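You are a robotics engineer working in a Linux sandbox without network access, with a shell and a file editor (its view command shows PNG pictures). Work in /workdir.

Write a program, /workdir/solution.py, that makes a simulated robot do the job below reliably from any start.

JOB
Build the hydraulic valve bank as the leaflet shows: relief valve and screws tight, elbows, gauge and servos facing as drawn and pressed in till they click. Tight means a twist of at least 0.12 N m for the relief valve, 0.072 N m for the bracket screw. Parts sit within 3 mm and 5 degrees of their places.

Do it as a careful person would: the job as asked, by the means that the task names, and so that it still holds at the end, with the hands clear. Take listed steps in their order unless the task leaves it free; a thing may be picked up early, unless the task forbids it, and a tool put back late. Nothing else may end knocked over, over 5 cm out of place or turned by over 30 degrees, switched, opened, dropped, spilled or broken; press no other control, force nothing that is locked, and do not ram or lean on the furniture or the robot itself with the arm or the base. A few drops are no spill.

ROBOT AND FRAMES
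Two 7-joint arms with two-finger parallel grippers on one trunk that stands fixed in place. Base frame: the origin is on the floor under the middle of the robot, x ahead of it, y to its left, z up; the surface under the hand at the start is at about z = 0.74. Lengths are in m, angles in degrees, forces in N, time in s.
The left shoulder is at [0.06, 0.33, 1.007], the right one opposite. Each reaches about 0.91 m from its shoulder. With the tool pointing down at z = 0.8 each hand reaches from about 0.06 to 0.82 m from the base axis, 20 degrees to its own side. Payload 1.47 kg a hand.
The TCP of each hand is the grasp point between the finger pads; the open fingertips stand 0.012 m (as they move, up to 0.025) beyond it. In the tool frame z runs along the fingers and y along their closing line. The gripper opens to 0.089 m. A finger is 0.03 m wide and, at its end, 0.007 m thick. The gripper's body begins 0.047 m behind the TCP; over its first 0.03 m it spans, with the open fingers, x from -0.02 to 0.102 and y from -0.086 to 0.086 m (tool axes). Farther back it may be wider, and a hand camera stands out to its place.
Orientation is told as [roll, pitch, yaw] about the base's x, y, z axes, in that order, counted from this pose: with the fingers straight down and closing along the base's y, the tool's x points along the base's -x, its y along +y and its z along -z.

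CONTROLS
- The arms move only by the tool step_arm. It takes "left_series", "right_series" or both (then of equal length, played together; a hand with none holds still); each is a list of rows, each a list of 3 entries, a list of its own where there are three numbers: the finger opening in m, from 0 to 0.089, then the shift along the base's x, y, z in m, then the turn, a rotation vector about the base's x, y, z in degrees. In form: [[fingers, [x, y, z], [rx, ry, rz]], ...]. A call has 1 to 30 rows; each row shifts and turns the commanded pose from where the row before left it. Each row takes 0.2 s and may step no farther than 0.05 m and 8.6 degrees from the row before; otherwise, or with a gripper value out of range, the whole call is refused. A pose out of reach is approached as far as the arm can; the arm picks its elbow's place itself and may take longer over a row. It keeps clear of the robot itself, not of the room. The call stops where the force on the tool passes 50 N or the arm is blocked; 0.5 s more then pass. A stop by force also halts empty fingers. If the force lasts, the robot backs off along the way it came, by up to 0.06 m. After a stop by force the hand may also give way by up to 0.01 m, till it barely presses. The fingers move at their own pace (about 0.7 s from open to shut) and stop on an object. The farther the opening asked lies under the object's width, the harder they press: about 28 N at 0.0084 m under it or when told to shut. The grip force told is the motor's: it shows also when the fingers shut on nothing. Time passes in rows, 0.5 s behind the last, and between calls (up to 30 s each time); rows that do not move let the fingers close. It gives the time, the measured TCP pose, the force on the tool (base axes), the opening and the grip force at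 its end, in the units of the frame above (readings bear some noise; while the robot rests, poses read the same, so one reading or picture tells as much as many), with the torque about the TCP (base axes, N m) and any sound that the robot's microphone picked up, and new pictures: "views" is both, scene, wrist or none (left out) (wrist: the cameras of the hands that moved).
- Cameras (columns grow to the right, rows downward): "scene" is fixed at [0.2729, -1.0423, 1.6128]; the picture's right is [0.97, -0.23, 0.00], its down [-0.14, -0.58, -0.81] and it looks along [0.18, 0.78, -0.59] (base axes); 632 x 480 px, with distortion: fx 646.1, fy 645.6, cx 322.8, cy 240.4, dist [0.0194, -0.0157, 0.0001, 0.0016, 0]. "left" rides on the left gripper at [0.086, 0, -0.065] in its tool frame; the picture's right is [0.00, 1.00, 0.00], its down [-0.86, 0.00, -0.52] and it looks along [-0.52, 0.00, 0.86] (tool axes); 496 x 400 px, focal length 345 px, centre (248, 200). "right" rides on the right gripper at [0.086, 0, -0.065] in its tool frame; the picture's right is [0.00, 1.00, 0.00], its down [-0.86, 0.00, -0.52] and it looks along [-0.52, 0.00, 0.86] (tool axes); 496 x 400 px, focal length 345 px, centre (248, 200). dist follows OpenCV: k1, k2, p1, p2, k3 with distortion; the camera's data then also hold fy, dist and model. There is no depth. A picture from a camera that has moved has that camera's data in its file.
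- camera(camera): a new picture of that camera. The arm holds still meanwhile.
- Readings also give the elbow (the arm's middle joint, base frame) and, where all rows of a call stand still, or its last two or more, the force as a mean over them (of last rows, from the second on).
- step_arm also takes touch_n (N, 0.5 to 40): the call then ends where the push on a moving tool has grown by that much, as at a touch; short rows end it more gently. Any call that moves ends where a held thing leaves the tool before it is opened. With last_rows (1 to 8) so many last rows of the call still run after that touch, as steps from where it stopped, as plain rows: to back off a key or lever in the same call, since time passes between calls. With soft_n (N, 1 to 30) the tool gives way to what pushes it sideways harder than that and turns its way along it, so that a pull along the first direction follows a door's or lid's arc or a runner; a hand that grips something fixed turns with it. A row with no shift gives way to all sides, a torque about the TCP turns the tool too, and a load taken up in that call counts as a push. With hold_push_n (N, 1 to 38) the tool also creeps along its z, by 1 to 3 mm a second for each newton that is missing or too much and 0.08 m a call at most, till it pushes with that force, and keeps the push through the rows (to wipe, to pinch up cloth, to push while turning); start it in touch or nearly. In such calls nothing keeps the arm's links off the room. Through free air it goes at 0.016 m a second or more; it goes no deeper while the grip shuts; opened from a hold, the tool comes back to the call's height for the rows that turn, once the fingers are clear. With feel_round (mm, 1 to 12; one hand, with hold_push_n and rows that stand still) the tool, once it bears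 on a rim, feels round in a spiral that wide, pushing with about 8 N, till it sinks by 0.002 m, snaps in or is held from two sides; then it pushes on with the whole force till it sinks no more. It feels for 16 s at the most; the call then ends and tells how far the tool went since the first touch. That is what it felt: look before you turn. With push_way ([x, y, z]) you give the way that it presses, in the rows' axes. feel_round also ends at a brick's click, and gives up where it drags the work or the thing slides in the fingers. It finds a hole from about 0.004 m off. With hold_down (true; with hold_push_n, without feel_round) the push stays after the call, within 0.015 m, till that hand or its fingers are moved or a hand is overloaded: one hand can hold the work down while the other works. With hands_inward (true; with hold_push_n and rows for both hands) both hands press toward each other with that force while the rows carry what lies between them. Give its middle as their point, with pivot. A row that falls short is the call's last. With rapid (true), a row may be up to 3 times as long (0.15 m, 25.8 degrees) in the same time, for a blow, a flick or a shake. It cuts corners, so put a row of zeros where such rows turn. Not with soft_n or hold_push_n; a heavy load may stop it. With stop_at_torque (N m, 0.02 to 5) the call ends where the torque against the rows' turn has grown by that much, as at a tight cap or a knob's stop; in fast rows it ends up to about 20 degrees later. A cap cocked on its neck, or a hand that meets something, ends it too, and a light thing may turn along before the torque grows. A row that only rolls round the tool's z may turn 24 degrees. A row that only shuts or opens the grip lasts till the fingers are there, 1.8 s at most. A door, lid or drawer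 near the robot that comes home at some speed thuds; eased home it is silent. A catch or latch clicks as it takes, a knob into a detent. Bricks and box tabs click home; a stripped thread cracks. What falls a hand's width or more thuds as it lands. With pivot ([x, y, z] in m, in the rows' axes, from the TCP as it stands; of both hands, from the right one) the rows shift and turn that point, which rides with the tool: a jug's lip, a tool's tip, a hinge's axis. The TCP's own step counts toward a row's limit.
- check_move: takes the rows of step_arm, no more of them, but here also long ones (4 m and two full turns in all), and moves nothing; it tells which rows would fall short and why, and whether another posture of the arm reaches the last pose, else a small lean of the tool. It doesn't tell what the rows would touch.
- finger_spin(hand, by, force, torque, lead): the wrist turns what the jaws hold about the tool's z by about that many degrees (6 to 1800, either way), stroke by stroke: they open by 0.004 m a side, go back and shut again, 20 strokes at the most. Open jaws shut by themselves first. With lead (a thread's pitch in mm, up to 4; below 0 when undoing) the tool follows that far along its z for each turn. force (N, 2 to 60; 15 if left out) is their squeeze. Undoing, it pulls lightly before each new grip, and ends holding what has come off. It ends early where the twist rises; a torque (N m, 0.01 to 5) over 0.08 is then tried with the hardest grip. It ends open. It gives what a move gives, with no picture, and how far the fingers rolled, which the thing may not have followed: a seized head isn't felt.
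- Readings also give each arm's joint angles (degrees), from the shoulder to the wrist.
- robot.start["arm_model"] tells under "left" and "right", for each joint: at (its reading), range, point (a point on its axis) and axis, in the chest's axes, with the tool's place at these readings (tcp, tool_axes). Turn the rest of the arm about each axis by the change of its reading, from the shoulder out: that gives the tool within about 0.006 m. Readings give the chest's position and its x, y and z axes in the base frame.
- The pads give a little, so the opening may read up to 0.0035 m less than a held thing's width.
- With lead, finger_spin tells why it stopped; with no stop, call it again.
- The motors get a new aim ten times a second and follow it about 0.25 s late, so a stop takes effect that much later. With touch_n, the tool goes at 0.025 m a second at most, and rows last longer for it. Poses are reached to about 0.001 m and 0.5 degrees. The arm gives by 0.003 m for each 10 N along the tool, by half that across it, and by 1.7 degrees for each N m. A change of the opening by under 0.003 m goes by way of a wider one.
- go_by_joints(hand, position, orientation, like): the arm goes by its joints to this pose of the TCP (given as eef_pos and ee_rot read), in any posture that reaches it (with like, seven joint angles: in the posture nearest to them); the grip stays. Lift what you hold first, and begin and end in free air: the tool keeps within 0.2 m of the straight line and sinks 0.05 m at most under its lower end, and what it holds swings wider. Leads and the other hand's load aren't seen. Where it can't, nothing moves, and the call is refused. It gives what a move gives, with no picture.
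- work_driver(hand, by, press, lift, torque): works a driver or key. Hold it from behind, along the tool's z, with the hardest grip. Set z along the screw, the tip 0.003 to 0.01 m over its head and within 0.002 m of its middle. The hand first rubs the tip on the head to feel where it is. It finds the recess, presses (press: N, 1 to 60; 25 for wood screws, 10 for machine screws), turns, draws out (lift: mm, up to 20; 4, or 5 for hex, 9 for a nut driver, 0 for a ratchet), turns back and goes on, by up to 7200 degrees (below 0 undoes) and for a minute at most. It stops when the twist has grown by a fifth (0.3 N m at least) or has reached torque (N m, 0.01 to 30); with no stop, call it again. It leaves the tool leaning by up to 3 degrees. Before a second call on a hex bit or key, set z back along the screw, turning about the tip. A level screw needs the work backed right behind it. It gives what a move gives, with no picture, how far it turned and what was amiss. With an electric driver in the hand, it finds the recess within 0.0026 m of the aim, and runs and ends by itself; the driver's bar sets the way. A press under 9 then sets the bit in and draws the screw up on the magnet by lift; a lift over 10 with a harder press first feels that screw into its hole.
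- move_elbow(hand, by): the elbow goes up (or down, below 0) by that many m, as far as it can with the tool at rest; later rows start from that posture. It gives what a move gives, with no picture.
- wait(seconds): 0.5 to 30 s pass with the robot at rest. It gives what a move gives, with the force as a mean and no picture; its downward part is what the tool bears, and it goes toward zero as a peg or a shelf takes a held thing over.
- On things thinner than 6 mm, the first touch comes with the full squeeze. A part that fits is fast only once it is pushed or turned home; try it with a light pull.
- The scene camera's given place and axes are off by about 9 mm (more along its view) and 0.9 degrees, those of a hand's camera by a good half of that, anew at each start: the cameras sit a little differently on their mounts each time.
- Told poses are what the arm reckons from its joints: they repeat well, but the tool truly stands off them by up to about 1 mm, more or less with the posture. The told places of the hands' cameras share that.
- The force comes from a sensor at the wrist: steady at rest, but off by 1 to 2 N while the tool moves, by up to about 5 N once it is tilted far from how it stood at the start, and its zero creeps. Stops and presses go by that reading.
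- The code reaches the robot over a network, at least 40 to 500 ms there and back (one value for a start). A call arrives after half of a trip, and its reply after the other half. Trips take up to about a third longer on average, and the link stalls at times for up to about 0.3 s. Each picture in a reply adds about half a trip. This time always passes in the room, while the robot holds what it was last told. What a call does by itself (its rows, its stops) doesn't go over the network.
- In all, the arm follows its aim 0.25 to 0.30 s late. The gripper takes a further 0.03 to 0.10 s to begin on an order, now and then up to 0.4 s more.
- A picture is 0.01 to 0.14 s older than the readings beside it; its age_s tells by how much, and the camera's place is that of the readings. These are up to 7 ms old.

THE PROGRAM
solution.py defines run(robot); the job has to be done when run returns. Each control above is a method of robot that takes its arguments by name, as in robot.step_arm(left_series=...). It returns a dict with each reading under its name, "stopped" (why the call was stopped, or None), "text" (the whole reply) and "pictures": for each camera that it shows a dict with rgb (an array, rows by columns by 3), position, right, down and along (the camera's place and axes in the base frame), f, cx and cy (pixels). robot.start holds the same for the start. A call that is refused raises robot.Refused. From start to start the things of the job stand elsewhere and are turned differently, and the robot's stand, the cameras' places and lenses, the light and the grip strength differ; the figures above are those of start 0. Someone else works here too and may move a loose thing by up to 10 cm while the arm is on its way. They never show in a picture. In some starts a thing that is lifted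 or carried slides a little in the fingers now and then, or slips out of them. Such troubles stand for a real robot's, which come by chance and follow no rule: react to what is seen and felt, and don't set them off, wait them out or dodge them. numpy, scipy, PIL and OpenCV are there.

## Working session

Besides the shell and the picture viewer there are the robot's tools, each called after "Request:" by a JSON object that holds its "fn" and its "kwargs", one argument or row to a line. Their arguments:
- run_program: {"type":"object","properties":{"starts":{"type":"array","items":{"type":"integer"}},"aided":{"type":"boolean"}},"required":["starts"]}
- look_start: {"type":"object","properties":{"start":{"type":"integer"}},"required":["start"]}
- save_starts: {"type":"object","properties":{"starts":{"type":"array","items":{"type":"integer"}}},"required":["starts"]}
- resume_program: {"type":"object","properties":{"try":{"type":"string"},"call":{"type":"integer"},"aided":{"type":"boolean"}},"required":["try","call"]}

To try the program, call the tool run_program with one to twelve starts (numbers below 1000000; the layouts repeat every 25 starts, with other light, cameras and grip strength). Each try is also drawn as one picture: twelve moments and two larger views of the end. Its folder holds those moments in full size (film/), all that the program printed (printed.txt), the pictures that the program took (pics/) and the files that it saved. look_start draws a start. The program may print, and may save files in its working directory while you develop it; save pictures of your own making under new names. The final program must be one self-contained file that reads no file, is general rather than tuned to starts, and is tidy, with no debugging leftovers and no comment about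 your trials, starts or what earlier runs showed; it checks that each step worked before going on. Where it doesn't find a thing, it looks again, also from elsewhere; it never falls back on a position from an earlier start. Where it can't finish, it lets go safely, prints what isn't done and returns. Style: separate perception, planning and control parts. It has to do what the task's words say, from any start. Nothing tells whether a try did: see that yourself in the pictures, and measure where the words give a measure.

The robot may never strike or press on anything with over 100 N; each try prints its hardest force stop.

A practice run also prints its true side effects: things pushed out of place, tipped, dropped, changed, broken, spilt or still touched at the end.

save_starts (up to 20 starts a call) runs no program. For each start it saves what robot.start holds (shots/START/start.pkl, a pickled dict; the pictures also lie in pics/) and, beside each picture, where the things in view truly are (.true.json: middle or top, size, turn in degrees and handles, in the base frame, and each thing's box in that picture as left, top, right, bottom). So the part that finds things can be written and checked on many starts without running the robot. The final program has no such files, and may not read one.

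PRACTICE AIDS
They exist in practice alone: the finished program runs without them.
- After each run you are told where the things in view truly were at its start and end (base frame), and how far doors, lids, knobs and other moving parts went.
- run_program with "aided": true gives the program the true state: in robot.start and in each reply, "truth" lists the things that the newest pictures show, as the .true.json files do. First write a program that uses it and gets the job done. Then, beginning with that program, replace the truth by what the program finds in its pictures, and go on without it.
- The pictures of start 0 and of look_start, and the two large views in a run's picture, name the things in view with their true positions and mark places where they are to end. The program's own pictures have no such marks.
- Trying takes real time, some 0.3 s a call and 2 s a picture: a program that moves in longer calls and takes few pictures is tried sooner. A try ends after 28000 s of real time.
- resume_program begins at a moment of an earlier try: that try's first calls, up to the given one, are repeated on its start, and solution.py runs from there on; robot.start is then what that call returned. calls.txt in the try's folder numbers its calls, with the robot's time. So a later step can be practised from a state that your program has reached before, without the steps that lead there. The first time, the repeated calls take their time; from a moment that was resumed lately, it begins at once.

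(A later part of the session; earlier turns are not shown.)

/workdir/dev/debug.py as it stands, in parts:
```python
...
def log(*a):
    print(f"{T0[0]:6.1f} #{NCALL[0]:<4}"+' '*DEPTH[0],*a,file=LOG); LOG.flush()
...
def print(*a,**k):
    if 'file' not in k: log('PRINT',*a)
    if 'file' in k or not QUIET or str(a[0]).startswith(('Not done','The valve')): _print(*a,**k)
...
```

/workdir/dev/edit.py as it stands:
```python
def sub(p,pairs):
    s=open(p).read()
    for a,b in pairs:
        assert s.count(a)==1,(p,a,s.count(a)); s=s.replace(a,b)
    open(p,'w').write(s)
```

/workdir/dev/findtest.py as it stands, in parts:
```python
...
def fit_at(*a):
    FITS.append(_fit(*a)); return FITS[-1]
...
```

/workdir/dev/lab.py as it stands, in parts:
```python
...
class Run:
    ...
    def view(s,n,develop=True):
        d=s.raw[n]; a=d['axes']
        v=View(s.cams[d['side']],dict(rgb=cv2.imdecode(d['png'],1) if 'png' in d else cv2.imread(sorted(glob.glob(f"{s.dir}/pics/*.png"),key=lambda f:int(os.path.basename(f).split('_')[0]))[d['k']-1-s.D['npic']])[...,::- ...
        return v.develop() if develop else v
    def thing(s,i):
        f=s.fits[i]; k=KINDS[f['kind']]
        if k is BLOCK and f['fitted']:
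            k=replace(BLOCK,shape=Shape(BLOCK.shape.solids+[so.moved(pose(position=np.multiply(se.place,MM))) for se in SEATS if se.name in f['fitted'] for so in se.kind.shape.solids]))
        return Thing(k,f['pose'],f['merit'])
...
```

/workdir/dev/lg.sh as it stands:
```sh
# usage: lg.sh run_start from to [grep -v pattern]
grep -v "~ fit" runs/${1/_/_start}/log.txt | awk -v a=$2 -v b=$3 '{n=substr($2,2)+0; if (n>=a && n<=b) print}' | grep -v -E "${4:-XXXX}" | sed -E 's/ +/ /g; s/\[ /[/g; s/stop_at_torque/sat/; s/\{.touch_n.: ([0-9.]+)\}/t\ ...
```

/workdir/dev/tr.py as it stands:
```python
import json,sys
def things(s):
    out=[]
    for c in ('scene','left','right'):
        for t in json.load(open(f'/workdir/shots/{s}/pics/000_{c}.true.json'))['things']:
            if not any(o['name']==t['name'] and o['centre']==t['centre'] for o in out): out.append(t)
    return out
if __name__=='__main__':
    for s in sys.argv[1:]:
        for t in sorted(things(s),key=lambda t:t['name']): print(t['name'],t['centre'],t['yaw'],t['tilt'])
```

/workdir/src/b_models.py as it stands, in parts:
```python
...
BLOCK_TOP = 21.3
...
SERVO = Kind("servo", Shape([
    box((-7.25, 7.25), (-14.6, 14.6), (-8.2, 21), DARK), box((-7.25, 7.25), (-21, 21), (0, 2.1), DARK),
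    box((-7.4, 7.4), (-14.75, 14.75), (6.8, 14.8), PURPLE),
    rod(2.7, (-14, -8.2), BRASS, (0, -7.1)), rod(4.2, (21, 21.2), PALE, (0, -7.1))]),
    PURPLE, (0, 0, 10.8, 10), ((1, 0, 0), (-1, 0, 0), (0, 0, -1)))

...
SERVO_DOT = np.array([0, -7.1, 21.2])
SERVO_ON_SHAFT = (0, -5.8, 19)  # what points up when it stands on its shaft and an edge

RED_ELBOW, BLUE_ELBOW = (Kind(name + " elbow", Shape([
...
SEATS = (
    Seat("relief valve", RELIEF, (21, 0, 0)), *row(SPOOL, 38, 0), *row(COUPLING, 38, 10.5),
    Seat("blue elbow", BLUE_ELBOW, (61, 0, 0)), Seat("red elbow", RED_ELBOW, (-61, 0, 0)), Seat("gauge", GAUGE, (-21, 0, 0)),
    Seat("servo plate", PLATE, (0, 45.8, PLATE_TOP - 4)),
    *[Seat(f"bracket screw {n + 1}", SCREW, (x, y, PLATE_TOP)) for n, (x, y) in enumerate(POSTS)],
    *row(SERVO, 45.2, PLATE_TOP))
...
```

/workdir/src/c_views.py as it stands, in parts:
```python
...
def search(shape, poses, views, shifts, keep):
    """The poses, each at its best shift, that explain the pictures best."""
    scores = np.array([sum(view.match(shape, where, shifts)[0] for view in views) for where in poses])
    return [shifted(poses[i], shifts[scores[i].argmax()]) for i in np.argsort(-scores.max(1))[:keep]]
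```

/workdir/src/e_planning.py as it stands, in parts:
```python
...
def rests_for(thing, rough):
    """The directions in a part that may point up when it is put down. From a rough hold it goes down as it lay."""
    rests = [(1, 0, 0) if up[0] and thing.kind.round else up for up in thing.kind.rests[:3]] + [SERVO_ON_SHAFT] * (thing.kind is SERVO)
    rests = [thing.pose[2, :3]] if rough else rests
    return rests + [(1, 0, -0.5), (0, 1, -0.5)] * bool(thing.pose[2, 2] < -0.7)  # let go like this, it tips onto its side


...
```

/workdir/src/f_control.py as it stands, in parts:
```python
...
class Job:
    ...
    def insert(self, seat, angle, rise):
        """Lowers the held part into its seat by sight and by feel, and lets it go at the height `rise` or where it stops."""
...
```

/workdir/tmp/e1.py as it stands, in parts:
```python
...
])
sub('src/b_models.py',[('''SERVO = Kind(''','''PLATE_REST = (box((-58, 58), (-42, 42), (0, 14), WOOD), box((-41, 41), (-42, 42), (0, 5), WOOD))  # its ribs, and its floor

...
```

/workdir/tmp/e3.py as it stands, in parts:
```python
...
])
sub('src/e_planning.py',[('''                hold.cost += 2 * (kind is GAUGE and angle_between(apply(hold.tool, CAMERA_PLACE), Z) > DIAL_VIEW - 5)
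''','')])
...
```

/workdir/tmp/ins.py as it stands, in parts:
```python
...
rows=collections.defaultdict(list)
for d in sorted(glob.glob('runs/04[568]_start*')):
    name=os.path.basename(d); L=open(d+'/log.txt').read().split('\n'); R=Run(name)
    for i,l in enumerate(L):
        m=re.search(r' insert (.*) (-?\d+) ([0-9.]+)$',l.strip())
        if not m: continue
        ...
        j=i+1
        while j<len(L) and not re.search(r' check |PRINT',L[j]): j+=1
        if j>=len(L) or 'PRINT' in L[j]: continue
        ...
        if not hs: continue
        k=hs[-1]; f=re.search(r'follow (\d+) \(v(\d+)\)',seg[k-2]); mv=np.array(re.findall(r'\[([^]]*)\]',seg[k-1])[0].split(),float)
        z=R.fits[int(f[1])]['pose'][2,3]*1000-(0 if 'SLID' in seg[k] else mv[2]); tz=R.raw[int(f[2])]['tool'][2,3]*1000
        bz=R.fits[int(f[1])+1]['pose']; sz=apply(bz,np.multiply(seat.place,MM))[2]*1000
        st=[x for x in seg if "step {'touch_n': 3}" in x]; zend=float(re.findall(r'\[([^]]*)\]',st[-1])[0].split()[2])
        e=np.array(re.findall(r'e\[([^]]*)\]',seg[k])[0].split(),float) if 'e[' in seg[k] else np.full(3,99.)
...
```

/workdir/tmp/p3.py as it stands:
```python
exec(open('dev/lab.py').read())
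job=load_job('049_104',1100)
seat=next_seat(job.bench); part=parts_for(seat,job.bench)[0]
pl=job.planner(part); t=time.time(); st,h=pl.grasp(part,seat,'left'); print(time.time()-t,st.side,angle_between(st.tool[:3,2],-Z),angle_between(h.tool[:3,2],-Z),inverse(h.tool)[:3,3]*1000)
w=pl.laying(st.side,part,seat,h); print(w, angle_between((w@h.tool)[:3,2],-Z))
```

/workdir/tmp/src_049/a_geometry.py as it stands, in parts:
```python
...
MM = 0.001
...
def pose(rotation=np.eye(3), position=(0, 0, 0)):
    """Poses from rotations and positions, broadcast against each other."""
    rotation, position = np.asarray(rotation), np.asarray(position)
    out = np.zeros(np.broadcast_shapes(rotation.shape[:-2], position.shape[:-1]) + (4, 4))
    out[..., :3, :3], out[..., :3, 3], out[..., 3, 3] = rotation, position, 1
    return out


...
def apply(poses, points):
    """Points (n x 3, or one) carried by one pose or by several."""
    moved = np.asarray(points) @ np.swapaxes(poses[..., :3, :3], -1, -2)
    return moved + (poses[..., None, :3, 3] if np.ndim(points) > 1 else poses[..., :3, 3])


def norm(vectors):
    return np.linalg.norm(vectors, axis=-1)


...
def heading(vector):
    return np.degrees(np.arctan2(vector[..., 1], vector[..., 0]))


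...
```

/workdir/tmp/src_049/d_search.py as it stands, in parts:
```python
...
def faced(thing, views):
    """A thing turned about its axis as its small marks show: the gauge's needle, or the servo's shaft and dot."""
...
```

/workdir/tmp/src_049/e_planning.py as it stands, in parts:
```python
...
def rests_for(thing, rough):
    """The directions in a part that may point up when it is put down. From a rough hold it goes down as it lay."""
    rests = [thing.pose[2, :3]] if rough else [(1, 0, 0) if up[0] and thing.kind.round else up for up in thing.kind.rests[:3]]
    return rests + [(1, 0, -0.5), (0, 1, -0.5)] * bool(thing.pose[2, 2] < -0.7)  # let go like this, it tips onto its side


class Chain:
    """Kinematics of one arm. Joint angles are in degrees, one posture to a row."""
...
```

Request:
{"fn": "run_program", "kwargs": {
  "starts": [4,13,16,20],
  "aided": true
}}

```text
start 4: the program ran to its end; ended at 276 s after 111 calls; force stops 0; side effects: none; picture: runs/050_start4/film.png
truly, at the start (base frame, m): valve block middle [0.666, -0.036, 0.767], turned -91.0 degrees; valve spool middle [0.778, 0.231, 0.756], turned 156.0 degrees; shaft coupling middle [0.58, 0.395, 0.748], turned -47.0 degrees; valve spool middle [0.667, 0.112, 0.756], turned 162.0 degrees; shaft coupling middle [0.832, 0.14, 0.748], turned -171.0 degrees; valve spool middle [0.51, 0.28, 0.756], turned 0.0 degrees; shaft coupling middle [0.714, 0.077, 0.748], turned -100.0 degrees; servo plate middle [0.797, 0.032, 0.754], turned -92.0 degrees; valve servo middle [0.647, 0.351, 0.747], turned -65.0 degrees; valve servo middle [0.512, 0.179, 0.747], turned -172.0 degrees; valve servo middle [0.574, 0.026, 0.747], turned -39.0 degrees; red elbow middle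 [0.538, -0.074, 0.746], turned -124.0 degrees; blue elbow middle [0.676, -0.274, 0.746], turned -134.0 degrees; pressure gauge middle [0.552, -0.041, 0.754], turned -1.0 degrees; relief valve middle [0.576, -0.34, 0.754], turned -59.0 degrees; bracket screw middle [0.516, 0.094, 0.748], turned 37.0 degrees
truly, at the end (base frame, m): valve block middle [0.666, -0.036, 0.767], turned -91.0 degrees; valve spool middle [0.778, 0.231, 0.756], turned 156.0 degrees; shaft coupling middle [0.58, 0.395, 0.748], turned -47.0 degrees; valve spool middle [0.667, 0.112, 0.756], turned 162.0 degrees; shaft coupling middle [0.832, 0.14, 0.748], turned -171.0 degrees; valve spool middle [0.51, 0.28, 0.756], turned 0.0 degrees; shaft coupling middle [0.714, 0.077, 0.748], turned -100.0 degrees; servo plate middle [0.797, 0.032, 0.754], turned -92.0 degrees; valve servo middle [0.62, 0.34, 0.756], turned -90.0 degrees; valve servo middle [0.512, 0.179, 0.747], turned -172.0 degrees; valve servo middle [0.574, 0.026, 0.747], turned -39.0 degrees; red elbow middle [0.538, -0.074, 0.746], turned -124.0 degrees; blue elbow middle [0.676, -0.274, 0.746], turned -134.0 degrees; pressure gauge middle [0.552, -0.041, 0.754], turned -1.0 degrees; relief valve middle [0.576, -0.34, 0.754], turned -59.0 degrees; bracket screw middle [0.516, 0.094, 0.748], turned 37.0 degrees
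seen servo m0.86 [648.6 347.6 747.6] yaw-125.0 up[-100    0    0] e[ 0.  -0.2  0.6] tyaw-65.0 tilt90
grasp (left [636.5 372.4 766.9] tilt60 q[ -26   43    5  104   73   61 -141], hold w29 slant30 [-3.  -0.  33.6])
held servo m0.00 [648.4 347.7 792.4] yaw-90.7 up[-100    0    0] e[-0.2 -0.1  0.4] tyaw40.0 tilt90
seen servo m0.84 [620.3 340.3 753.4] yaw-88.8 up[ -1 -21  98] e[1.1 0.3 0.9] tyaw-89.0 tilt18
grasp (left [624.  340.1 784.6] tilt2 q[ -1  33   0 103  -1  47   1], hold w15 slant10 [-2.4 -0.  31.3])
held servo m0.00 [619.7 339.7 799. ] yaw-89.3 up[ -1 -22  98] e[ 0.5 -0.3  1.5] tyaw-89.0 tilt18
seen servo m0.88 [508.7 178.3 747.1] yaw84.7 up[-100    0    0] e[ 0.3 -0.2  0.1] tyaw-172.0 tilt90
Not done: relief valve, spool 1, spool 2, spool 3, coupling 1, coupling 2, coupling 3, blue elbow, red elbow, gauge, servo plate, bracket screw 1, bracket screw 2, servo 1, servo 2, servo 3
Traceback (most recent call last):
  File "solution.py", line 2336, in run
    else: _run(spy)
          ~~~~^^^^^
  File "solution.py", line 2193, in run
    job.build()
    ~~~~~~~~~^^
  File "solution.py", line 2359, in build
    if k==0: _,side,i,_=pl.halfway(part,seat,holds,least,rests_for(part,False)); g=pl.stance(side,part.pose@holds[i].tool),holds[i]
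             ^^^^^^^^^^
ValueError: not enough values to unpack (expected 4, got 1)

start 13: the program ran to its end; ended at 305 s after 117 calls; force stops 0; side effects: none; picture: runs/050_start13/film.png
truly, at the start (base frame, m): valve block middle [0.602, 0.014, 0.767], turned -86.0 degrees; valve spool middle [0.601, 0.258, 0.747], turned -104.0 degrees; shaft coupling middle [0.773, 0.069, 0.748], turned -6.0 degrees; valve spool middle [0.67, 0.353, 0.756], turned -39.0 degrees; shaft coupling middle [0.489, 0.127, 0.748], turned 43.0 degrees; valve spool middle [0.581, 0.136, 0.756], turned -5.0 degrees; shaft coupling middle [0.735, 0.115, 0.748], turned 153.0 degrees; servo plate middle [0.704, -0.037, 0.754], turned -98.0 degrees; valve servo middle [0.757, 0.199, 0.747], turned -1.0 degrees; valve servo middle [0.785, 0.315, 0.747], turned -118.0 degrees; valve servo middle [0.481, 0.035, 0.747], turned 40.0 degrees; red elbow middle [0.505, -0.368, 0.746], turned -70.0 degrees; blue elbow middle [0.48, -0.01, 0.746], turned 65.0 degrees; pressure gauge middle [0.564, -0.258, 0.754], turned 177.0 degrees; relief valve middle [0.503, -0.12, 0.754], turned 106.0 degrees; bracket screw middle [0.45, -0.098, 0.748], turned -161.0 degrees
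truly, at the end (base frame, m): valve block middle [0.602, 0.014, 0.767], turned -86.0 degrees; valve spool middle [0.601, 0.258, 0.747], turned -104.0 degrees; shaft coupling middle [0.773, 0.069, 0.748], turned -6.0 degrees; valve spool middle [0.67, 0.353, 0.756], turned -39.0 degrees; shaft coupling middle [0.489, 0.127, 0.748], turned 43.0 degrees; valve spool middle [0.581, 0.136, 0.756], turned -5.0 degrees; shaft coupling middle [0.735, 0.115, 0.748], turned 153.0 degrees; servo plate middle [0.704, -0.037, 0.754], turned -98.0 degrees; valve servo middle [0.757, 0.199, 0.747], turned -1.0 degrees; valve servo middle [0.785, 0.315, 0.747], turned -118.0 degrees; valve servo middle [0.591, -0.109, 0.756], turned -60.0 degrees; red elbow middle [0.505, -0.368, 0.746], turned -70.0 degrees; blue elbow middle [0.48, -0.01, 0.746], turned 65.0 degrees; pressure gauge middle [0.564, -0.258, 0.754], turned 177.0 degrees; relief valve middle [0.503, -0.12, 0.754], turned 106.0 degrees; bracket screw middle [0.45, -0.098, 0.748], turned -161.0 degrees
seen servo m0.75 [483.9  37.8 747.6] yaw68.2 up[-100    0   -1] e[0.2 0.5 0.6] tyaw40.0 tilt90
grasp (right [468.5  24.6 772.9] tilt40 q[ 41  29   0 141   1 -31   0], hold w29 slant50 [-0.9 -0.  32.5])
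held servo m0.00 [484.   36.9 792.7] yaw56.8 up[-100    0   -1] e[-0.8 -0.4  0.7] tyaw-143.0 tilt90
seen servo m0.82 [511.1 -62.7 752.8] yaw-53.5 up[ -1 -22  98] e[ 0.7 -0.2  0.3] tyaw-55.0 tilt18
grasp (right [514.3 -60.5 783.9] tilt3 q[ 31  27   0 112   0  44  -6], hold w15 slant10 [-2.4  0.  31.3])
held servo m0.00 [509.7 -62.5 798.3] yaw-54.9 up[ -1 -22  98] e[-0.6 -0.   0.8] tyaw-55.0 tilt18
seen servo m0.88 [784.1 312.7 748.4] yaw-61.4 up[-100   -1    0] e[0.7 0.9 1.4] tyaw-118.0 tilt90
Not done: relief valve, spool 1, spool 2, spool 3, coupling 1, coupling 2, coupling 3, blue elbow, red elbow, gauge, servo plate, bracket screw 1, bracket screw 2, servo 1, servo 2, servo 3
Traceback (most recent call last):
  File "solution.py", line 2336, in run
    else: _run(spy)
          ~~~~^^^^^
  File "solution.py", line 2193, in run
    job.build()
    ~~~~~~~~~^^
  File "solution.py", line 2359, in build
    if k==0: _,side,i,_=pl.halfway(part,seat,holds,least,rests_for(part,False)); g=pl.stance(side,part.pose@holds[i].tool),holds[i]
             ^^^^^^^^^^
ValueError: not enough values to unpack (expected 4, got 1)

start 16: the program ran to its end; ended at 254 s after 108 calls; force stops 0; side effects: none; picture: runs/050_start16/film.png
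truly, at the start (base frame, m): valve block middle [0.54, -0.069, 0.767], turned -93.0 degrees; valve spool middle [0.477, 0.045, 0.756], turned 22.0 degrees; shaft coupling middle [0.557, 0.215, 0.748], turned 84.0 degrees; valve spool middle [0.67, 0.161, 0.756], turned 129.0 degrees; shaft coupling middle [0.426, 0.008, 0.748], turned -9.0 degrees; valve spool middle [0.49, 0.311, 0.756], turned -107.0 degrees; shaft coupling middle [0.446, -0.082, 0.748], turned -140.0 degrees; servo plate middle [0.665, -0.03, 0.754], turned -71.0 degrees; valve servo middle [0.422, 0.322, 0.747], turned 145.0 degrees; valve servo middle [0.61, 0.309, 0.747], turned -176.0 degrees; valve servo middle [0.623, -0.245, 0.747], turned 50.0 degrees; red elbow middle [0.569, -0.183, 0.747], turned -94.0 degrees; blue elbow middle [0.418, -0.347, 0.746], turned 11.0 degrees; pressure gauge middle [0.457, -0.404, 0.754], turned 158.0 degrees; relief valve middle [0.462, -0.133, 0.754], turned -148.0 degrees; bracket screw middle [0.42, -0.029, 0.748], turned 8.0 degrees
truly, at the end (base frame, m): valve block middle [0.54, -0.069, 0.767], turned -93.0 degrees; valve spool middle [0.477, 0.045, 0.756], turned 22.0 degrees; shaft coupling middle [0.557, 0.215, 0.748], turned 84.0 degrees; valve spool middle [0.67, 0.161, 0.756], turned 129.0 degrees; valve spool middle [0.49, 0.311, 0.756], turned -107.0 degrees; shaft coupling middle [0.446, -0.082, 0.748], turned -140.0 degrees; servo plate middle [0.665, -0.03, 0.754], turned -71.0 degrees; valve servo middle [0.542, 0.157, 0.756], turned 60.0 degrees; valve servo middle [0.61, 0.309, 0.747], turned -176.0 degrees; blue elbow middle [0.418, -0.347, 0.746], turned 11.0 degrees; pressure gauge middle [0.457, -0.404, 0.754], turned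 158.0 degrees; relief valve middle [0.462, -0.133, 0.754], turned -148.0 degrees; bracket screw middle [0.741, -0.012, 0.748], turned 37.0 degrees; quick coupler middle [0.471, -0.624, 0.756], turned -100.0 degrees; lifting magnet middle [0.47, -0.725, 0.762], turned -90.0 degrees; breaker attachment middle [0.597, -0.696, 0.756], turned -35.0 degrees
seen servo m0.86 [418.9 323.7 746.9] yaw-55.9 up[-100    0    0] e[-0.1 -0.4 -0.1] tyaw145.0 tilt90
grasp (left [439.1 310.  771.4] tilt50 q[ 28  40 -17 103  -8  85 160], hold w29 slant40 [-2.9 -0.  34.5])
held servo m0.00 [417.8 324.6 791.4] yaw-16.5 up[-100    0    0] e[-0.3  0.6 -0.6] tyaw-121.0 tilt90
seen servo m0.78 [540.9 276.8 752.4] yaw-148.3 up[  0 -25  97] e[ 0.4  0.  -0.2] tyaw-149.0 tilt18
grasp (left [543.4 272.5 783.3] tilt5 q[  9  21  -1 122  -5  40 134], hold w15 slant10 [ 2.4  0.  31.3])
held servo m0.00 [539.9 277.  797.7] yaw-148.8 up[  0 -25  97] e[-0.7  0.2  0.2] tyaw-148.0 tilt18
seen servo m0.91 [606.5 308.6 747.2] yaw-92.4 up[-100    0    0] e[ 0.1 -0.1  0.2] tyaw-176.0 tilt90
Not done: relief valve, spool 1, spool 2, spool 3, coupling 1, coupling 2, coupling 3, blue elbow, red elbow, gauge, servo plate, bracket screw 1, bracket screw 2, servo 1, servo 2, servo 3
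Traceback (most recent call last):
  File "solution.py", line 2336, in run
    else: _run(spy)
          ~~~~^^^^^
  File "solution.py", line 2193, in run
    job.build()
    ~~~~~~~~~^^
  File "solution.py", line 2359, in build
    if k==0: _,side,i,_=pl.halfway(part,seat,holds,least,rests_for(part,False)); g=pl.stance(side,part.pose@holds[i].tool),holds[i]
             ^^^^^^^^^^
ValueError: not enough values to unpack (expected 4, got 1)

start 20: the program ran to its end; ended at 464 s after 202 calls; force stops 0; side effects: none; picture: runs/050_start20/film.png
truly, at the start (base frame, m): valve block middle [0.604, -0.05, 0.767], turned -90.0 degrees; valve spool middle [0.582, 0.216, 0.747], turned 96.0 degrees; shaft coupling middle [0.627, 0.057, 0.748], turned 15.0 degrees; valve spool middle [0.743, 0.073, 0.756], turned 20.0 degrees; shaft coupling middle [0.731, 0.142, 0.748], turned -15.0 degrees; valve spool middle [0.553, 0.306, 0.756], turned -92.0 degrees; shaft coupling middle [0.525, 0.264, 0.748], turned -166.0 degrees; servo plate middle [0.733, -0.032, 0.754], turned -89.0 degrees; valve servo middle [0.511, -0.104, 0.747], turned -33.0 degrees; valve servo middle [0.493, -0.003, 0.747], turned 138.0 degrees; valve servo middle [0.69, 0.285, 0.747], turned 82.0 degrees; red elbow middle [0.467, -0.282, 0.746], turned -42.0 degrees; blue elbow middle [0.578, -0.146, 0.746], turned 116.0 degrees; pressure gauge middle [0.783, -0.147, 0.754], turned 137.0 degrees; relief valve middle [0.473, -0.185, 0.754], turned 19.0 degrees; bracket screw middle [0.49, -0.42, 0.748], turned 168.0 degrees
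truly, at the end (base frame, m): valve block middle [0.604, -0.05, 0.767], turned -90.0 degrees; valve spool middle [0.582, 0.216, 0.747], turned 96.0 degrees; shaft coupling middle [0.627, 0.057, 0.748], turned 15.0 degrees; valve spool middle [0.743, 0.073, 0.756], turned 20.0 degrees; shaft coupling middle [0.731, 0.142, 0.748], turned -15.0 degrees; valve spool middle [0.553, 0.306, 0.756], turned -92.0 degrees; shaft coupling middle [0.525, 0.264, 0.748], turned -166.0 degrees; servo plate middle [0.733, -0.032, 0.754], turned -89.0 degrees; valve servo middle [0.579, 0.06, 0.756], turned 0.0 degrees; valve servo middle [0.504, -0.063, 0.756], turned -132.0 degrees; valve servo middle [0.488, 0.071, 0.756], turned -90.0 degrees; red elbow middle [0.467, -0.282, 0.746], turned -42.0 degrees; blue elbow middle [0.578, -0.146, 0.746], turned 116.0 degrees; pressure gauge middle [0.783, -0.147, 0.754], turned 137.0 degrees; relief valve middle [0.473, -0.185, 0.754], turned 19.0 degrees; bracket screw middle [0.49, -0.42, 0.748], turned 168.0 degrees
seen servo m0.89 [ 514.6 -105.6  748.7] yaw-155.9 up[-100    0    0] e[0.6 0.3 1.7] tyaw-33.0 tilt90
grasp (left [491.3 -91.1 768.2] tilt60 q[ 44  50  11 125  25 -58 -11], hold w29 slant30 [-3.  -0.  33.6])
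held servo m0.00 [ 513.  -106.5  793.4] yaw-143.7 up[-100    0    0] e[-0.  -0.5  1.4] tyaw68.0 tilt90
seen servo m0.77 [490.3  74.  752.9] yaw-178.2 up[ -1 -19  98] e[ 1.3 -0.7  0.4] tyaw-178.0 tilt18
grasp (left [490.3  70.9 784.1] tilt1 q[ 27  22   5 121  -5  38 127], hold w15 slant10 [ 2.4  0.  31.3])
held servo m0.00 [490.1  73.5 798.2] yaw-177.3 up[ -1 -20  98] e[ 0.1 -0.3  3.7] tyaw-178.0 tilt17
seen servo m0.81 [691.9 288.2 747.1] yaw22.9 up[-100    0    0] e[ 1.4 -0.4  0.1] tyaw82.0 tilt90
grasp (left [688.7 265.  769.6] tilt50 q[ 25  57  -5  73 -47  72 127], hold w29 slant40 [-2.2 -0.  32.5])
held servo m0.00 [692.1 288.2 792.1] yaw19.8 up[-100    0    0] e[ 0.6 -0.3  2.1] tyaw-103.0 tilt88
seen servo m0.81 [618.2 299.8 752.9] yaw-83.8 up[  0 -22  98] e[1.  0.9 0.4] tyaw-85.0 tilt18
grasp (left [622.  300.1 784. ] tilt2 q[  3  33   0 103   0  47   9], hold w15 slant10 [-2.4  0.  31.3])
held servo m0.00 [618.2 300.  797.2] yaw-84.7 up[  0 -21  98] e[0.9 0.  0.8] tyaw-85.0 tilt17
seen servo m0.85 [491.2  -0.9 747.8] yaw-167.6 up[-100    0    0] e[ 0.9 -0.3  0.8] tyaw138.0 tilt90
grasp (right [509.2 -16.9 768.9] tilt50 q[  16   50    4   84   40   79 -139], hold w29 slant40 [-0.7 -0.  32. ])
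held servo m0.00 [490.5   0.5 792.4] yaw-149.3 up[-100   -1    0] e[0.2 0.1 0.4] tyaw34.0 tilt90
seen servo m0.76 [500.5 -22.7 752.7] yaw-177.6 up[  0 -23  97] e[-0.5  0.5  0.2] tyaw-177.0 tilt18
grasp (right [500.8 -27.  783.7] tilt3 q[ 33  26   1 115   5  37 118], hold w15 slant10 [-2.4 -0.  31.3])
held servo m0.00 [500.8 -22.7 797.5] yaw-177.5 up[  0 -23  97] e[-0.2  0.5 -0. ] tyaw-177.0 tilt17
MISHAP the part has slipped out of the fingers
Not done: relief valve, spool 1, spool 2, spool 3, coupling 1, coupling 2, coupling 3, blue elbow, red elbow, gauge, servo plate, bracket screw 1, bracket screw 2, servo 1, servo 2, servo 3
```

```bash
cd /workdir; cat > tmp/e.py <<'E'
import sys; sys.path.insert(0,'dev')
from edit import sub
sub('src/b_models.py',[("SERVO_ON_SHAFT = (0, -5.8, 19)  # what points up when it stands on its shaft and an edge\n",""),
("PURPLE, (0, 0, 10.8, 10), ((1, 0, 0), (-1, 0, 0), (0, 0, -1)))","PURPLE, (0, 0, 10.8, 10), ((1, 0, 0), (-1, 0, 0), (0, -5.8, 19), (0, 0, -1), (0, 0, 1)))")])
sub('src/e_planning.py',[("""    rests = [(1, 0, 0) if up[0] and thing.kind.round else up for up in thing.kind.rests[:3]] + [SERVO_ON_SHAFT] * (thing.kind is SERVO)
    rests = [thing.pose[2, :3]] if rough else rests
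    return rests + [(1, 0, -0.5), (0, 1, -0.5)] * bool(thing.pose[2, 2] < -0.7)  # let go like this, it tips onto its side
""","""    rests = [thing.pose[2, :3]] if rough else [(1, 0, 0) if up[0] and thing.kind.round else up for up in thing.kind.rests[:3]]
    if thing.pose[2, 2] < -0.7:  # a part on its head stays so, or is let go so that it tips onto its side
        rests += [(0, 0, -1), (1, 0, -0.5), (0, 1, -0.5)]
    return rests
""")])
E
python tmp/e.py
cat > tmp/p4.py <<'E'
exec(open('dev/lab.py').read())
import re
for s in (4,13,16,20):
    R=Run(f'050_start{s}')
    for i,f in enumerate(R.fits):
        if f['tag']=='fit' and f['kind']=='servo' and len(f['views'])==2 and f['pose'][2,2]>0.9:
            vs=[R.view(n) for n in f['views']]; t=time.time()
            spot=apply(f['pose'],np.multiply(SERVO.mark[:3],MM))
            r=faced(fit_at(SERVO,spot,vs,(0,BLOCK_TOP),[]),vs)
            tr=min((x for x in vs[0].truth if x['name']=='valve servo'),key=lambda x:norm(r.middle-x['centre']))
            print(s,i,f"{f['merit']:.2f} {r.merit:.2f}",r.pose[2,:3],(r.middle-tr['centre'])*1000,round(heading(r.pose[:3,0])),tr['yaw'],f'{time.time()-t:.1f}s')
E
python tmp/p4.py; python dev/findtest.py 0 12 | cut -c1-200; python tmp/p3.py
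```

```text
4 23 0.84 0.82 [ 0.01 -0.29  0.96] [ 0.62 -0.04  0.74] -89 -89.0 0.5s
13 24 0.82 0.82 [ 0.   -0.29  0.96] [ 0.67 -0.61 -0.24] -55 -55.0 0.5s
16 24 0.78 0.78 [ 0.   -0.29  0.96] [ 0.17  0.14 -0.36] -149 -149.0 0.5s
20 25 0.77 0.78 [-0.   -0.29  0.96] [ 1.31  0.59 -0.47] -178 -178.0 0.5s
20 31 0.81 0.81 [ 0.01 -0.29  0.96] [0.62 0.64 0.07] -85 -85.0 0.5s
20 37 0.76 0.76 [ 0.   -0.28  0.96] [-0.47  0.52 -0.08] -178 -177.0 0.6s
0 18s blo:0.94/0.45 sta:0.63 pla:0.85 ser:0.83,0.78,0.74 elb:0.75(e6,t0) elb:0.67 cou:0.85,0.84,0.81 val:0.78 gau:0.89,n-0 spo:0.85,0.84,0.74 scr:0.67,0.58/0.52
12 14s blo:0.93/0.33 sta:0.79 pla:0.89 ser:0.85,0.85,0.81 elb:0.74 elb:0.68 cou:0.85,0.85,0.75 val:0.82 gau:0.91,n1/0.32 spo:0.88,0.88,0.86/0.32 scr:0.60,0.58/0.45
9.063193082809448 left 60.248618113766085 29.999999999999993 [-4.5  -0.   34.06]
[[ 0.87 -0.48 -0.15  0.64]
 [ 0.5   0.83  0.25  0.11]
 [ 0.   -0.29  0.96  0.75]
 [ 0.    0.    0.    1.  ]] 34.07627533646958
```

```bash
cd /workdir; W=170 bash dev/lg.sh 049_100 985 1200 "moved|travel|park| off |step|find_placed" | cut -d' ' -f2- | cut -c1-165 | head -60
```

```text
#990 STROKE head_height -0.17 (111, 0.794, -100.0)
#999 STROKE resists 0.04 True (103, 0.794, -99.0)
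#1008 STROKE resists 0.043 True (102, 0.794, -99.0)
#1017 STROKE resists 0.085 True (100, 0.794, -99.0)
#1018 check bracket screw 2
#1019 ~ follow 207 (v1019) valve block m0.88 [532.2 -6.4 760.4] yaw-99.1 up[1 -1 100] e[-1.7 0.1] tyaw-99.0
#1019 ~ seated 208 (v1019) bracket screw m0.67 [570.9 -80.2 796.9] yaw-99.0 up[0 0 100] e[-2.1 -0.2 -1.1] tyaw1.0 tilt0
#1019 fill servo 3
#1019 examine servo m0.77 [653.8 247.6 755.2] yaw-19.1 up[76 6 65] e[0.2 0.1 -0.4] tyaw-14.0 tilt48
#1028 = search (servo m0.65 [652.7 248. 759.2] yaw-17.2 up[75 4 66] e[-0.9 0.6 3.6] tyaw-14.0 tilt48) [5s]
#1028 fetch servo m0.65 [652.7 248. 759.2] yaw-17.2 up[75 4 66] e[-0.9 0.6 3.6] tyaw-14.0 tilt48 servo 3
#1028 = grasp (left [642.1 249.4 793.5] tilt28 q[4 27 4 126 4 -1 -12], hold w29 slant20 [-7. -0. 35.2]) 
#1035 ~ follow 210 (v1035) servo m0.85 [654.2 248.7 759.2] yaw-16.5 up[75 4 67] e[0.5 1.3 3.6] tyaw-14.0 tilt48
#1039 = squaring 0 
#1041 ~ follow 211 (v1041) servo m0.91 [654. 247.6 802.5] yaw-17.2 up[74 2 67] e[0.4 0.2 0.9] tyaw-14.0 tilt48
#1041 HELD kept [75 3 67] e[0.2 0.6 2.9] tyaw-14.0 tilt48
#1041 = seating (0, 0) 
#1041 insert servo 3 0 0
#1045 ~ follow 212 (v1045) servo m0.88 [571.2 -49.4 839.5] yaw-100.0 up[-1 -2 100] e[0.2 -3.4 2.1] tyaw-98.0 tilt3
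#1045 HELD kept [0 0 100] e[0.8 -3.5 2.9] tyaw-98.0 tilt3
#1045 ~ follow 213 (v1045) valve block m0.87 [533.7 -5.2 761. ] yaw-99.1 up[0 0 100] e[-0.2 1.3] tyaw-99.0
#1047 ~ follow 214 (v1047) servo m0.89 [571.9 -48.3 814. ] yaw-99.5 up[1 -1 100] e[-0. -3.3 0.6] tyaw-97.0 tilt3
#1047 HELD kept [0 0 100] e[0.3 -3.3 1.6] tyaw-97.0 tilt3
#1047 ~ follow 215 (v1047) valve block m0.89 [533.4 -5.3 760.4] yaw-99.1 up[-1 0 100] e[-0.5 1.2] tyaw-99.0
#1049 ~ follow 216 (v1049) servo m0.88 [572. -47.9 808.6] yaw-99.5 up[-1 -1 100] e[0. -3. 0.2] tyaw-97.0 tilt3
#1049 HELD kept [0 0 100] e[0.3 -3. 1.2] tyaw-97.0 tilt3
#1049 ~ follow 217 (v1049) valve block m0.87 [533.2 -5.2 760.1] yaw-99.0 up[0 0 100] e[-0.6 1.3] tyaw-99.0
#1051 PRINT servo 3: the servo 3 did not go in
#1051 = seating (0, 0) 
#1051 insert servo 3 0 0
#1053 ~ follow 218 (v1053) servo m0.87 [571.6 -46.9 838.4] yaw-99.6 up[-1 -2 100] e[-0.4 -2.9 0. ] tyaw-97.0 tilt3
#1053 HELD kept [0 0 100] e[0. -3. 1.1] tyaw-97.0 tilt3
#1053 ~ follow 219 (v1053) valve block m0.90 [533.2 -5.2 760.1] yaw-99.0 up[0 0 100] e[-0.6 1.4] tyaw-99.0
#1055 ~ follow 220 (v1055) servo m0.89 [572.3 -48.3 814.4] yaw-99.6 up[0 -1 100] e[-0.7 -3.3 1. ] tyaw-97.0 tilt3
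#1055 HELD kept [0 0 100] e[-0.3 -3.3 2.1] tyaw-97.0 tilt3
#1055 ~ follow 221 (v1055) valve block m0.89 [533.2 -5.1 760.5] yaw-99.0 up[0 0 100] e[-0.6 1.4] tyaw-99.0
#1057 ~ follow 222 (v1057) servo m0.88 [571.6 -48.1 808.5] yaw-99.9 up[-2 -1 100] e[-0.4 -3.2 1.1] tyaw-98.0 tilt3
#1057 HELD kept [0 0 100] e[0. -3.2 1.9] tyaw-98.0 tilt3
#1057 ~ follow 223 (v1057) valve block m0.88 [533.3 -5.2 760.4] yaw-99.0 up[0 0 100] e[-0.6 1.3] tyaw-99.0
#1110 PRINT servo 3: the servo 3 did not go in
#1110 lay_down servo 3
#1110 = laying [553.8 125.5 750.6] up[83 0 56] [8s]
#1118 examine servo m0.00 [553.8 125.5 750.6] yaw-29.8 up[83 0 56] e[13.2 -128. 5.6] tyaw45.0 tilt90
#1123 = search (servo m0.89 [557.3 124.2 746.9] yaw-147.9 up[100 0 0] e[0.3 0.1 -0.1] tyaw-166.0 tilt90) 
#1123 fetch servo m0.89 [557.3 124.2 746.9] yaw-147.9 up[100 0 0] e[0.3 0.1 -0.1] tyaw-166.0 tilt90 servo 3
#1123 = grasp (left [537.4 136.8 766.6] tilt0 q[19 26 3 118 -3 35 -9], hold w29 slant90 [23.5 -0. 19.7]) 
#1126 ~ follow 226 (v1126) servo m0.90 [557. 124.5 746.9] yaw-173.5 up[100 0 0] e[0. 0.4 -0.1] tyaw-166.0 tilt90
#1130 = squaring 0 
#1132 ~ follow 227 (v1132) servo m0.72 [556.9 125.3 791.2] yaw-154.5 up[100 0 0] e[-1.1 1.3 -1.8] tyaw-56.0 tilt90
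#1132 HELD kept [100 1 0] e[-1.3 1.4 -0.9] tyaw-56.0 tilt90
#1132 = seating None 
#1132 lay_down servo 3
#1132 = laying [480.8 72. 747.4] up[100 0 0] 
#1137 examine servo m0.00 [480.8 72. 747.4] yaw0.0 up[100 0 0] e[-77.8 -54. -45.6] tyaw-56.0 tilt90
#1145 = search (servo m0.89 [481.7 72.3 747.1] yaw-169.2 up[100 0 -1] e[0.1 0.3 0.1] tyaw-180.0 tilt90) 
#1145 fetch servo m0.89 [481.7 72.3 747.1] yaw-169.2 up[100 0 -1] e[0.1 0.3 0.1] tyaw-180.0 tilt90 servo 3
#1145 = grasp (left [452.3 72.4 765.2] tilt65 q[64 51 -3 139 58 -69 10], hold w29 slant25 [-4.2 -0. 34.2]) 
#1152 ~ follow 229 (v1152) servo m0.87 [482.5 72.3 747.3] yaw-167.4 up[100 0 -1] e[0.9 0.3 0.3] tyaw-180.0 tilt90
#1156 = squaring 0 
#1158 ~ follow 230 (v1158) servo m0.88 [483. 72.1 792.1] yaw158.5 up[100 0 -1] e[0.4 1.1 -0.9] tyaw168.0 tilt90
```

```bash
cd /workdir; W=170 bash dev/lg.sh 049_112 480 640 "moved|travel|park| off |step|find_placed" | cut -d' ' -f2- | cut -c1-150 | grep -v "follow.*servo plate" | head -32; W=170 bash dev/lg.sh 049_100 60 150 "moved|travel|park| off |step|find_placed" | cut -d' ' -f2- | cut -c1-150 | grep -v "follow.*relief" | head -24
```

```text
823.1 #481 check gauge
823.1 #482 ~ follow 140 (v482) valve block m0.90 [476.6 -390.9 761.1] yaw-92.0 up[0 -1 100] e[0.1 1.1] tyaw-92.0
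823.1 #482 ~ seated 141 (v482) gauge m0.94 [477.4 -369.3 760.7] yaw-88.9 up[0 0 100] e[0.4 1.7 -1.3] tyaw-93.0 tilt0
823.1 #482 fasten gauge 0.5222
823.1 #482 = last_grip (right [477.4 -369.3 797.4] tilt0 q[-5 8 0 139 0 33 -3], hold w28 slant0 [0. -0. 36.3], 0.5222) 
825.7 #484 ~ follow 142 (v484) valve block m0.89 [476.1 -391.2 761.2] yaw-91.9 up[0 -1 100] e[-0.5 0.9] tyaw-92.0
825.7 #484 ~ seated 143 (v484) gauge m0.93 [477. -370.4 761.4] yaw-92.0 up[0 0 100] e[-0. 0.6 -0.6] tyaw-93.0 tilt0
838.5 #491 check gauge
838.5 #492 ~ follow 144 (v492) valve block m0.90 [475.8 -391.6 761.2] yaw-92.0 up[0 -1 100] e[0.3 0.4] tyaw-92.0
838.5 #492 ~ seated 145 (v492) gauge m0.93 [477. -370.6 760.9] yaw-90.7 up[0 0 100] e[0. 0.4 -0. ] tyaw-93.0 tilt0
838.5 #492 fill servo plate
838.5 #492 examine servo plate m0.79 [581. -510.1 754.2] yaw-135.2 up[0 1 100] e[1. -0.1 2.2] tyaw-135.0 tilt0
845.3 #497 = search (servo plate m0.80 [581.1 -510.1 753.9] yaw-135.1 up[0 0 100] e[1.1 -0.1 1.9] tyaw-135.0 tilt0) 
845.3 #497 fetch servo plate m0.80 [581.1 -510.1 753.9] yaw-135.1 up[0 0 100] e[1.1 -0.1 1.9] tyaw-135.0 tilt0 servo plate
845.3 #497 = grasp (right [581.1 -510. 771.4] tilt0 q[-19 31 0 109 0 40 116], hold w47 slant0 [-0. 0. 17.5]) 
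864.2 #507 = squaring 0 
866.0 #509 HELD kept [0 0 100] e[0.3 0.2 4. ] tyaw-135.0 tilt0
866.0 #509 = seating (0, 0) 
866.0 #509 insert servo plate 0 0
868.0 #511 HELD kept [0 0 100] e[0.2 0.3 3.2] tyaw-92.0 tilt0
868.0 #511 ~ follow 150 (v511) valve block m0.85 [476.2 -391. 760.5] yaw-92.2 up[-1 -1 100] e[0.7 0.9] tyaw-92.0
870.9 #513 HELD kept [0 0 100] e[0.6 0.6 3.3] tyaw-92.0 tilt0
870.9 #513 ~ follow 152 (v513) valve block m0.87 [476.3 -391.4 760.9] yaw-92.0 up[1 0 100] e[0.8 0.6] tyaw-92.0
872.6 #515 HELD kept [0 0 100] e[-0. 0.9 3. ] tyaw-92.0 tilt0
872.6 #515 ~ follow 154 (v515) valve block m0.85 [476.4 -391.4 760.5] yaw-91.9 up[1 0 100] e[0.9 0.7] tyaw-92.0
943.5 #568 PRINT servo plate: the servo plate did not go in
943.5 #568 = seating (0, 0) 
943.5 #568 insert servo plate 0 0
944.6 #570 HELD kept [0 0 100] e[0.5 0.8 3. ] tyaw-92.0 tilt0
944.6 #570 ~ follow 156 (v570) valve block m0.86 [475.8 -391. 761. ] yaw-92.1 up[-1 0 100] e[0.3 -0.1] tyaw-92.0
947.4 #572 HELD kept [0 0 100] e[0.5 0.2 3.2] tyaw-92.0 tilt0
947.4 #572 ~ follow 158 (v572) valve block m0.89 [475.7 -391.3 760.6] yaw-92.0 up[1 0 100] e[0.1 -0.2] tyaw-92.0
111.0 #64 = squaring 0 
112.7 #66 HELD kept [-1 0 100] e[0.2 2.1 0.6] tyaw-171.0 tilt1
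112.7 #66 = seating (120, 0.0033) 
112.7 #66 insert relief valve 120 0.0033
115.3 #68 HELD kept [0 0 100] e[-0.2 1.6 0.4] tyaw-146.0 tilt1
115.3 #68 ~ follow 25 (v68) valve block m0.96 [535.9 -1.9 759.4] yaw-95.7 up[0 0 100] e[0.3 0.3] tyaw-96.0
118.7 #70 HELD kept [0 0 100] e[-0.9 1.5 0.7] tyaw-146.0 tilt1
118.7 #70 ~ follow 27 (v70) valve block m0.97 [535.9 -2.1 759.5] yaw-95.7 up[0 0 100] e[0.3 0.1] tyaw-96.0
120.2 #72 HELD kept [1 0 100] e[-0.9 2.4 0.1] tyaw-146.0 tilt0
120.2 #72 ~ follow 29 (v72) valve block m0.96 [536. -1.9 759.1] yaw-95.7 up[0 1 100] e[0.4 0.2] tyaw-96.0
183.7 #125 PRINT relief valve: the relief valve did not go in
183.7 #125 = seating (60, 0.0033) 
183.7 #125 insert relief valve 60 0.0033
185.9 #127 HELD kept [0 0 100] e[0.7 1. 0.4] tyaw154.0 tilt0
185.9 #127 ~ follow 31 (v127) valve block m0.97 [536.3 -3.5 760.1] yaw-95.4 up[0 0 100] e[-0.3 0.8] tyaw-96.0
188.6 #129 HELD kept [0 0 100] e[0.6 1.5 0.2] tyaw154.0 tilt0
188.6 #129 ~ follow 33 (v129) valve block m0.96 [536.1 -3.5 759.9] yaw-95.5 up[0 0 100] e[-0.5 0.7] tyaw-96.0
190.2 #131 HELD kept [0 0 100] e[0.4 1.3 0.6] tyaw154.0 tilt0
190.2 #131 ~ follow 35 (v131) valve block m0.96 [535.9 -3.6 760. ] yaw-95.5 up[0 0 100] e[-0.7 0.6] tyaw-96.0
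197.0 #136 check relief valve
197.0 #137 ~ follow 36 (v137) valve block m0.97 [534.8 -3.5 759.9] yaw-95.8 up[0 0 100] e[-0.8 0.7] tyaw-96.0
197.0 #137 ~ seated 37 (v137) relief valve m0.98 [532.1 -24.9 761.1] yaw-100.7 up[0 0 100] e[-0.9 0.1 -3.9] tyaw154.0 tilt0
197.0 #137 fasten relief valve -200
197.0 #137 = last_grip (left [532.1 -24.9 792.9] tilt0 q[32 35 5 98 -4 47 74], hold w22 slant0 [-0. -0. 33.], -200) 
```

```bash
cd /workdir; sed -i 's/04\[568\]_start/04[5689]_start/' tmp/ins.py; cat > tmp/ins2.py <<'E'
exec(open('dev/lab.py').read())
import re, collections
want=sys.argv[1]
for d in sorted(glob.glob('runs/04[5689]_start*')):
    name=os.path.basename(d); L=open(d+'/log.txt').read().split('\n'); R=Run(name)
    for i,l in enumerate(L):
        m=re.search(r' insert (.*) (-?\d+) ([0-9.]+)$',l.strip())
        if not m or want not in m[1]: continue
        seat=[s for s in SEATS if s.name==m[1]][0]; j=i+1
        while j<len(L) and not re.search(r' check |PRINT',L[j]): j+=1
        if j>=len(L): continue
        seg=L[i:j]; hs=[k for k,x in enumerate(seg) if 'HELD' in x]
        if not hs: continue
        k=hs[-1]; f=re.search(r'follow (\d+) \(v(\d+)\)',seg[k-2])
        if not f: continue
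        mv=np.array(re.findall(r'\[([^]]*)\]',seg[k-1])[0].split(),float)
        z=R.fits[int(f[1])]['pose'][2,3]*1000-(0 if 'SLID' in seg[k] else mv[2]); tz=R.raw[int(f[2])]['tool'][2,3]*1000
        sz=apply(R.fits[int(f[1])+1]['pose'],np.multiply(seat.place,MM))[2]*1000
        h=[round(z+float(re.findall(r'\[([^]]*)\]',x)[0].split()[2])-tz-sz,1) for x in seg if "step {'touch_n': 3}" in x]
        if len(h)>1: print(name[1:].replace('start',''),'FAIL' if 'PRINT' in L[j] else '',' '.join(map(str,h[1::2][:14]+h[-1:])))
E
python tmp/ins2.py plate; echo; python tmp/ins2.py coupling | head -30
```

```text
45_21  2.3 5.9 6.0 6.3 5.0 5.8 2.3 5.4 5.6 5.8 5.3 5.6 5.7 1.8
45_33  3.9 5.1 5.7 1.4
45_48  4.6 4.5 4.5 3.6 4.5 0.7
46_54  1.7 1.7
46_69  3.4 4.9 3.2 1.1
46_73  2.1 2.1
48_76  1.1 1.1
48_85  1.9 1.9
49_112 FAIL 2.6 6.6 2.6 2.5 5.2 2.7 6.6 6.6 6.7 6.6 6.5 6.6 6.6 6.6 6.4
49_112  2.4 2.1 2.1
49_114  1.8 1.8
49_118  3.8 3.9 3.8 3.6 3.9 3.9 0.3

45_18  1.7 1.7
45_20  4.4 0.8 0.8
45_21  5.0 7.1 1.2
45_21  4.5 4.4 0.6
45_21  6.3 7.1 2.0
45_22  4.4 6.6 0.4 0.4
45_26  1.4 1.4
45_33  5.7 6.9 1.8
45_42  0.4 0.4
45_44  4.9 6.1 5.7 0.9
45_44  0.3 0.3
45_44  4.8 6.7 4.7 0.6
45_48  0.8 0.8
46_67  1.1 1.1
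46_69  5.0 6.3 4.9 1.2
46_69  4.5 4.2 0.3
46_72  5.2 5.0 5.3 0.7
46_73  4.4 5.4 0.2
48_75  4.8 4.6 0.3 0.3
48_76  5.4 5.2 0.7
48_76  0.2 0.2
48_78  4.7 5.7 0.8
48_80  1.2 1.2
48_80  5.6 5.6 0.6 0.6
48_80  5.0 5.9 1.2
48_82  5.6 6.2 4.9 5.1 5.5 1.0
48_83  0.7 0.7
48_85  0.4 0.4
48_86  4.2 0.5 0.5
49_100  5.3 5.4 5.4 1.2
```

```bash
cd /workdir; for k in relief screw servo\ [123] spool gauge elbow; do echo "== $k"; python tmp/ins2.py "$(echo $k | sed 's/ \[123\]/ /')" | grep -v plate | awk 'NF>6 || /FAIL/' | head -12; done 2>&1 | cut -c1-120
```

```text
== relief
46_54 FAIL 5.7 5.7 5.5 5.8 9.8 5.7 5.8 9.9 10.9 10.6 9.5 10.2 10.6 5.8 5.7
49_100 FAIL 10.2 11.3 6.2 6.1 10.3 6.2 6.3 10.6 11.5 11.3 10.6 11.1 11.0 10.6 11.4
== screw
45_20  8.8 9.0 12.9 8.8 12.8 8.9 5.7
45_26  12.9 12.6 8.5 8.7 13.0 5.6
45_33  13.2 13.9 9.9 9.8 13.9 6.6
46_54  9.9 14.4 14.5 10.2 10.1 14.4 14.7 14.7 10.1 7.3
48_75 FAIL 15.5 15.4 15.4 16.2 16.2
48_75 FAIL 15.1 15.6 13.7 13.5 10.1 12.7 10.1 9.8 13.0 13.0 13.0 11.5 13.0 13.0 13.3
48_75 FAIL 10.5 10.0 10.1 10.5 9.9 9.9 10.3 12.9 13.7 13.7 13.0 9.7 13.5 13.5 13.4
48_75 FAIL 10.0 9.5 12.6 10.0 9.5 9.5 9.8 9.4 9.5 9.7 13.1 13.1 10.1 13.2 13.3
48_75 FAIL 13.1 10.7 10.7 10.7 10.3 10.9 10.9 13.4 10.5 12.8 13.9 13.8 14.0 13.3 12.8
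48_75 FAIL 9.4 9.3 8.9 9.4 8.5 8.5
== servo [123]
45_21  2.3 5.9 6.0 6.3 5.0 5.8 2.3 5.4 5.6 5.8 5.3 5.6 5.7 1.8
45_25 FAIL 10.5 9.6 10.6 9.3 10.7 9.8 8.6 10.6 10.8 9.4 9.5 10.8 9.7 8.5 8.6
45_25 FAIL 10.7 10.4 10.8 8.7 10.6 10.5 9.2 10.6 10.6 9.9 9.6 10.4 10.4 8.4 8.9
45_26  10.6 10.7 10.7 10.5 10.2 10.5 10.6 10.3 3.4 3.4
45_33  6.0 6.1 6.6 6.3 6.7 5.6
45_48  4.6 4.5 4.5 3.6 4.5 0.7
46_73 FAIL 10.4 10.8 5.9 10.2 5.9 9.5 10.9 9.0 6.1 10.1 13.7 13.7
46_73 FAIL 9.9 10.6 8.4 10.8 11.5 10.8 10.8 10.7 5.9 10.6 10.7 12.5 12.5
46_73  6.7 8.4 7.1 6.8 8.0 1.1
48_82 FAIL 10.1 10.1 10.0 9.9 10.0 10.1 9.8 10.0 10.0 9.6 10.0 9.9 9.6 10.1 9.5
48_82 FAIL 9.8 9.4 9.7 9.7 9.7 9.6 9.9 9.8 9.3 9.6 9.5 9.4 9.5 9.2 9.5
49_100 FAIL 11.9 12.1 11.8 12.0 11.8 12.2 11.9 12.0 12.0 12.0 11.7 12.1 12.0 10.0 10.1
== spool
45_22  14.6 15.9 15.2 14.4 15.3 16.0 0.4
48_82  15.6 17.4 16.1 15.4 17.3 2.1
49_112  15.3 16.4 15.6 16.8 15.8 15.7 16.7 17.0 15.2 16.9 17.0 15.5 1.6 1.6
49_114  16.3 17.3 15.3 15.6 17.4 2.1
== gauge
45_21  8.0 9.3 8.1 8.1 9.2 2.9
45_33  8.1 7.7 8.6 8.4 9.3 4.8 4.8
== elbow
45_26  8.3 9.3 7.9 8.2 8.9 4.6
45_44 FAIL 9.0 10.6 9.2 10.8 9.0 10.7 10.8 10.7 9.4 10.8 10.6 9.8 10.7 10.5 10.6
45_48  8.4 9.3 9.3 8.2 9.1 3.2
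46_62 FAIL 8.0 8.9 8.5 8.4 9.0 8.1 9.1 9.8 9.6 9.1 9.5 9.7 8.7 10.1 9.4
46_72  9.0 9.3 10.5 9.3 10.1 9.6 3.3
46_73 FAIL 8.8 9.9 10.3 8.6 10.4 9.3 8.6 10.5 10.1 10.0 9.4 10.3 10.1 8.5 8.6
46_73  9.2 10.7 9.5 9.0 10.3 6.6 6.6
48_78  8.9 9.7 9.9 8.4 8.8 4.0
48_82  8.1 9.4 7.8 8.2 9.5 4.0
48_83 FAIL 13.0 12.8 12.5 12.6 12.5 12.6 12.8 12.7 12.7 13.1 12.7 12.6 12.6 12.7 12.9
49_112  8.4 9.5 7.7 9.2 9.5 4.0 4.0
49_116  9.2 10.2 8.3 9.8 8.7 8.7 10.4 10.5 6.5 6.5
```

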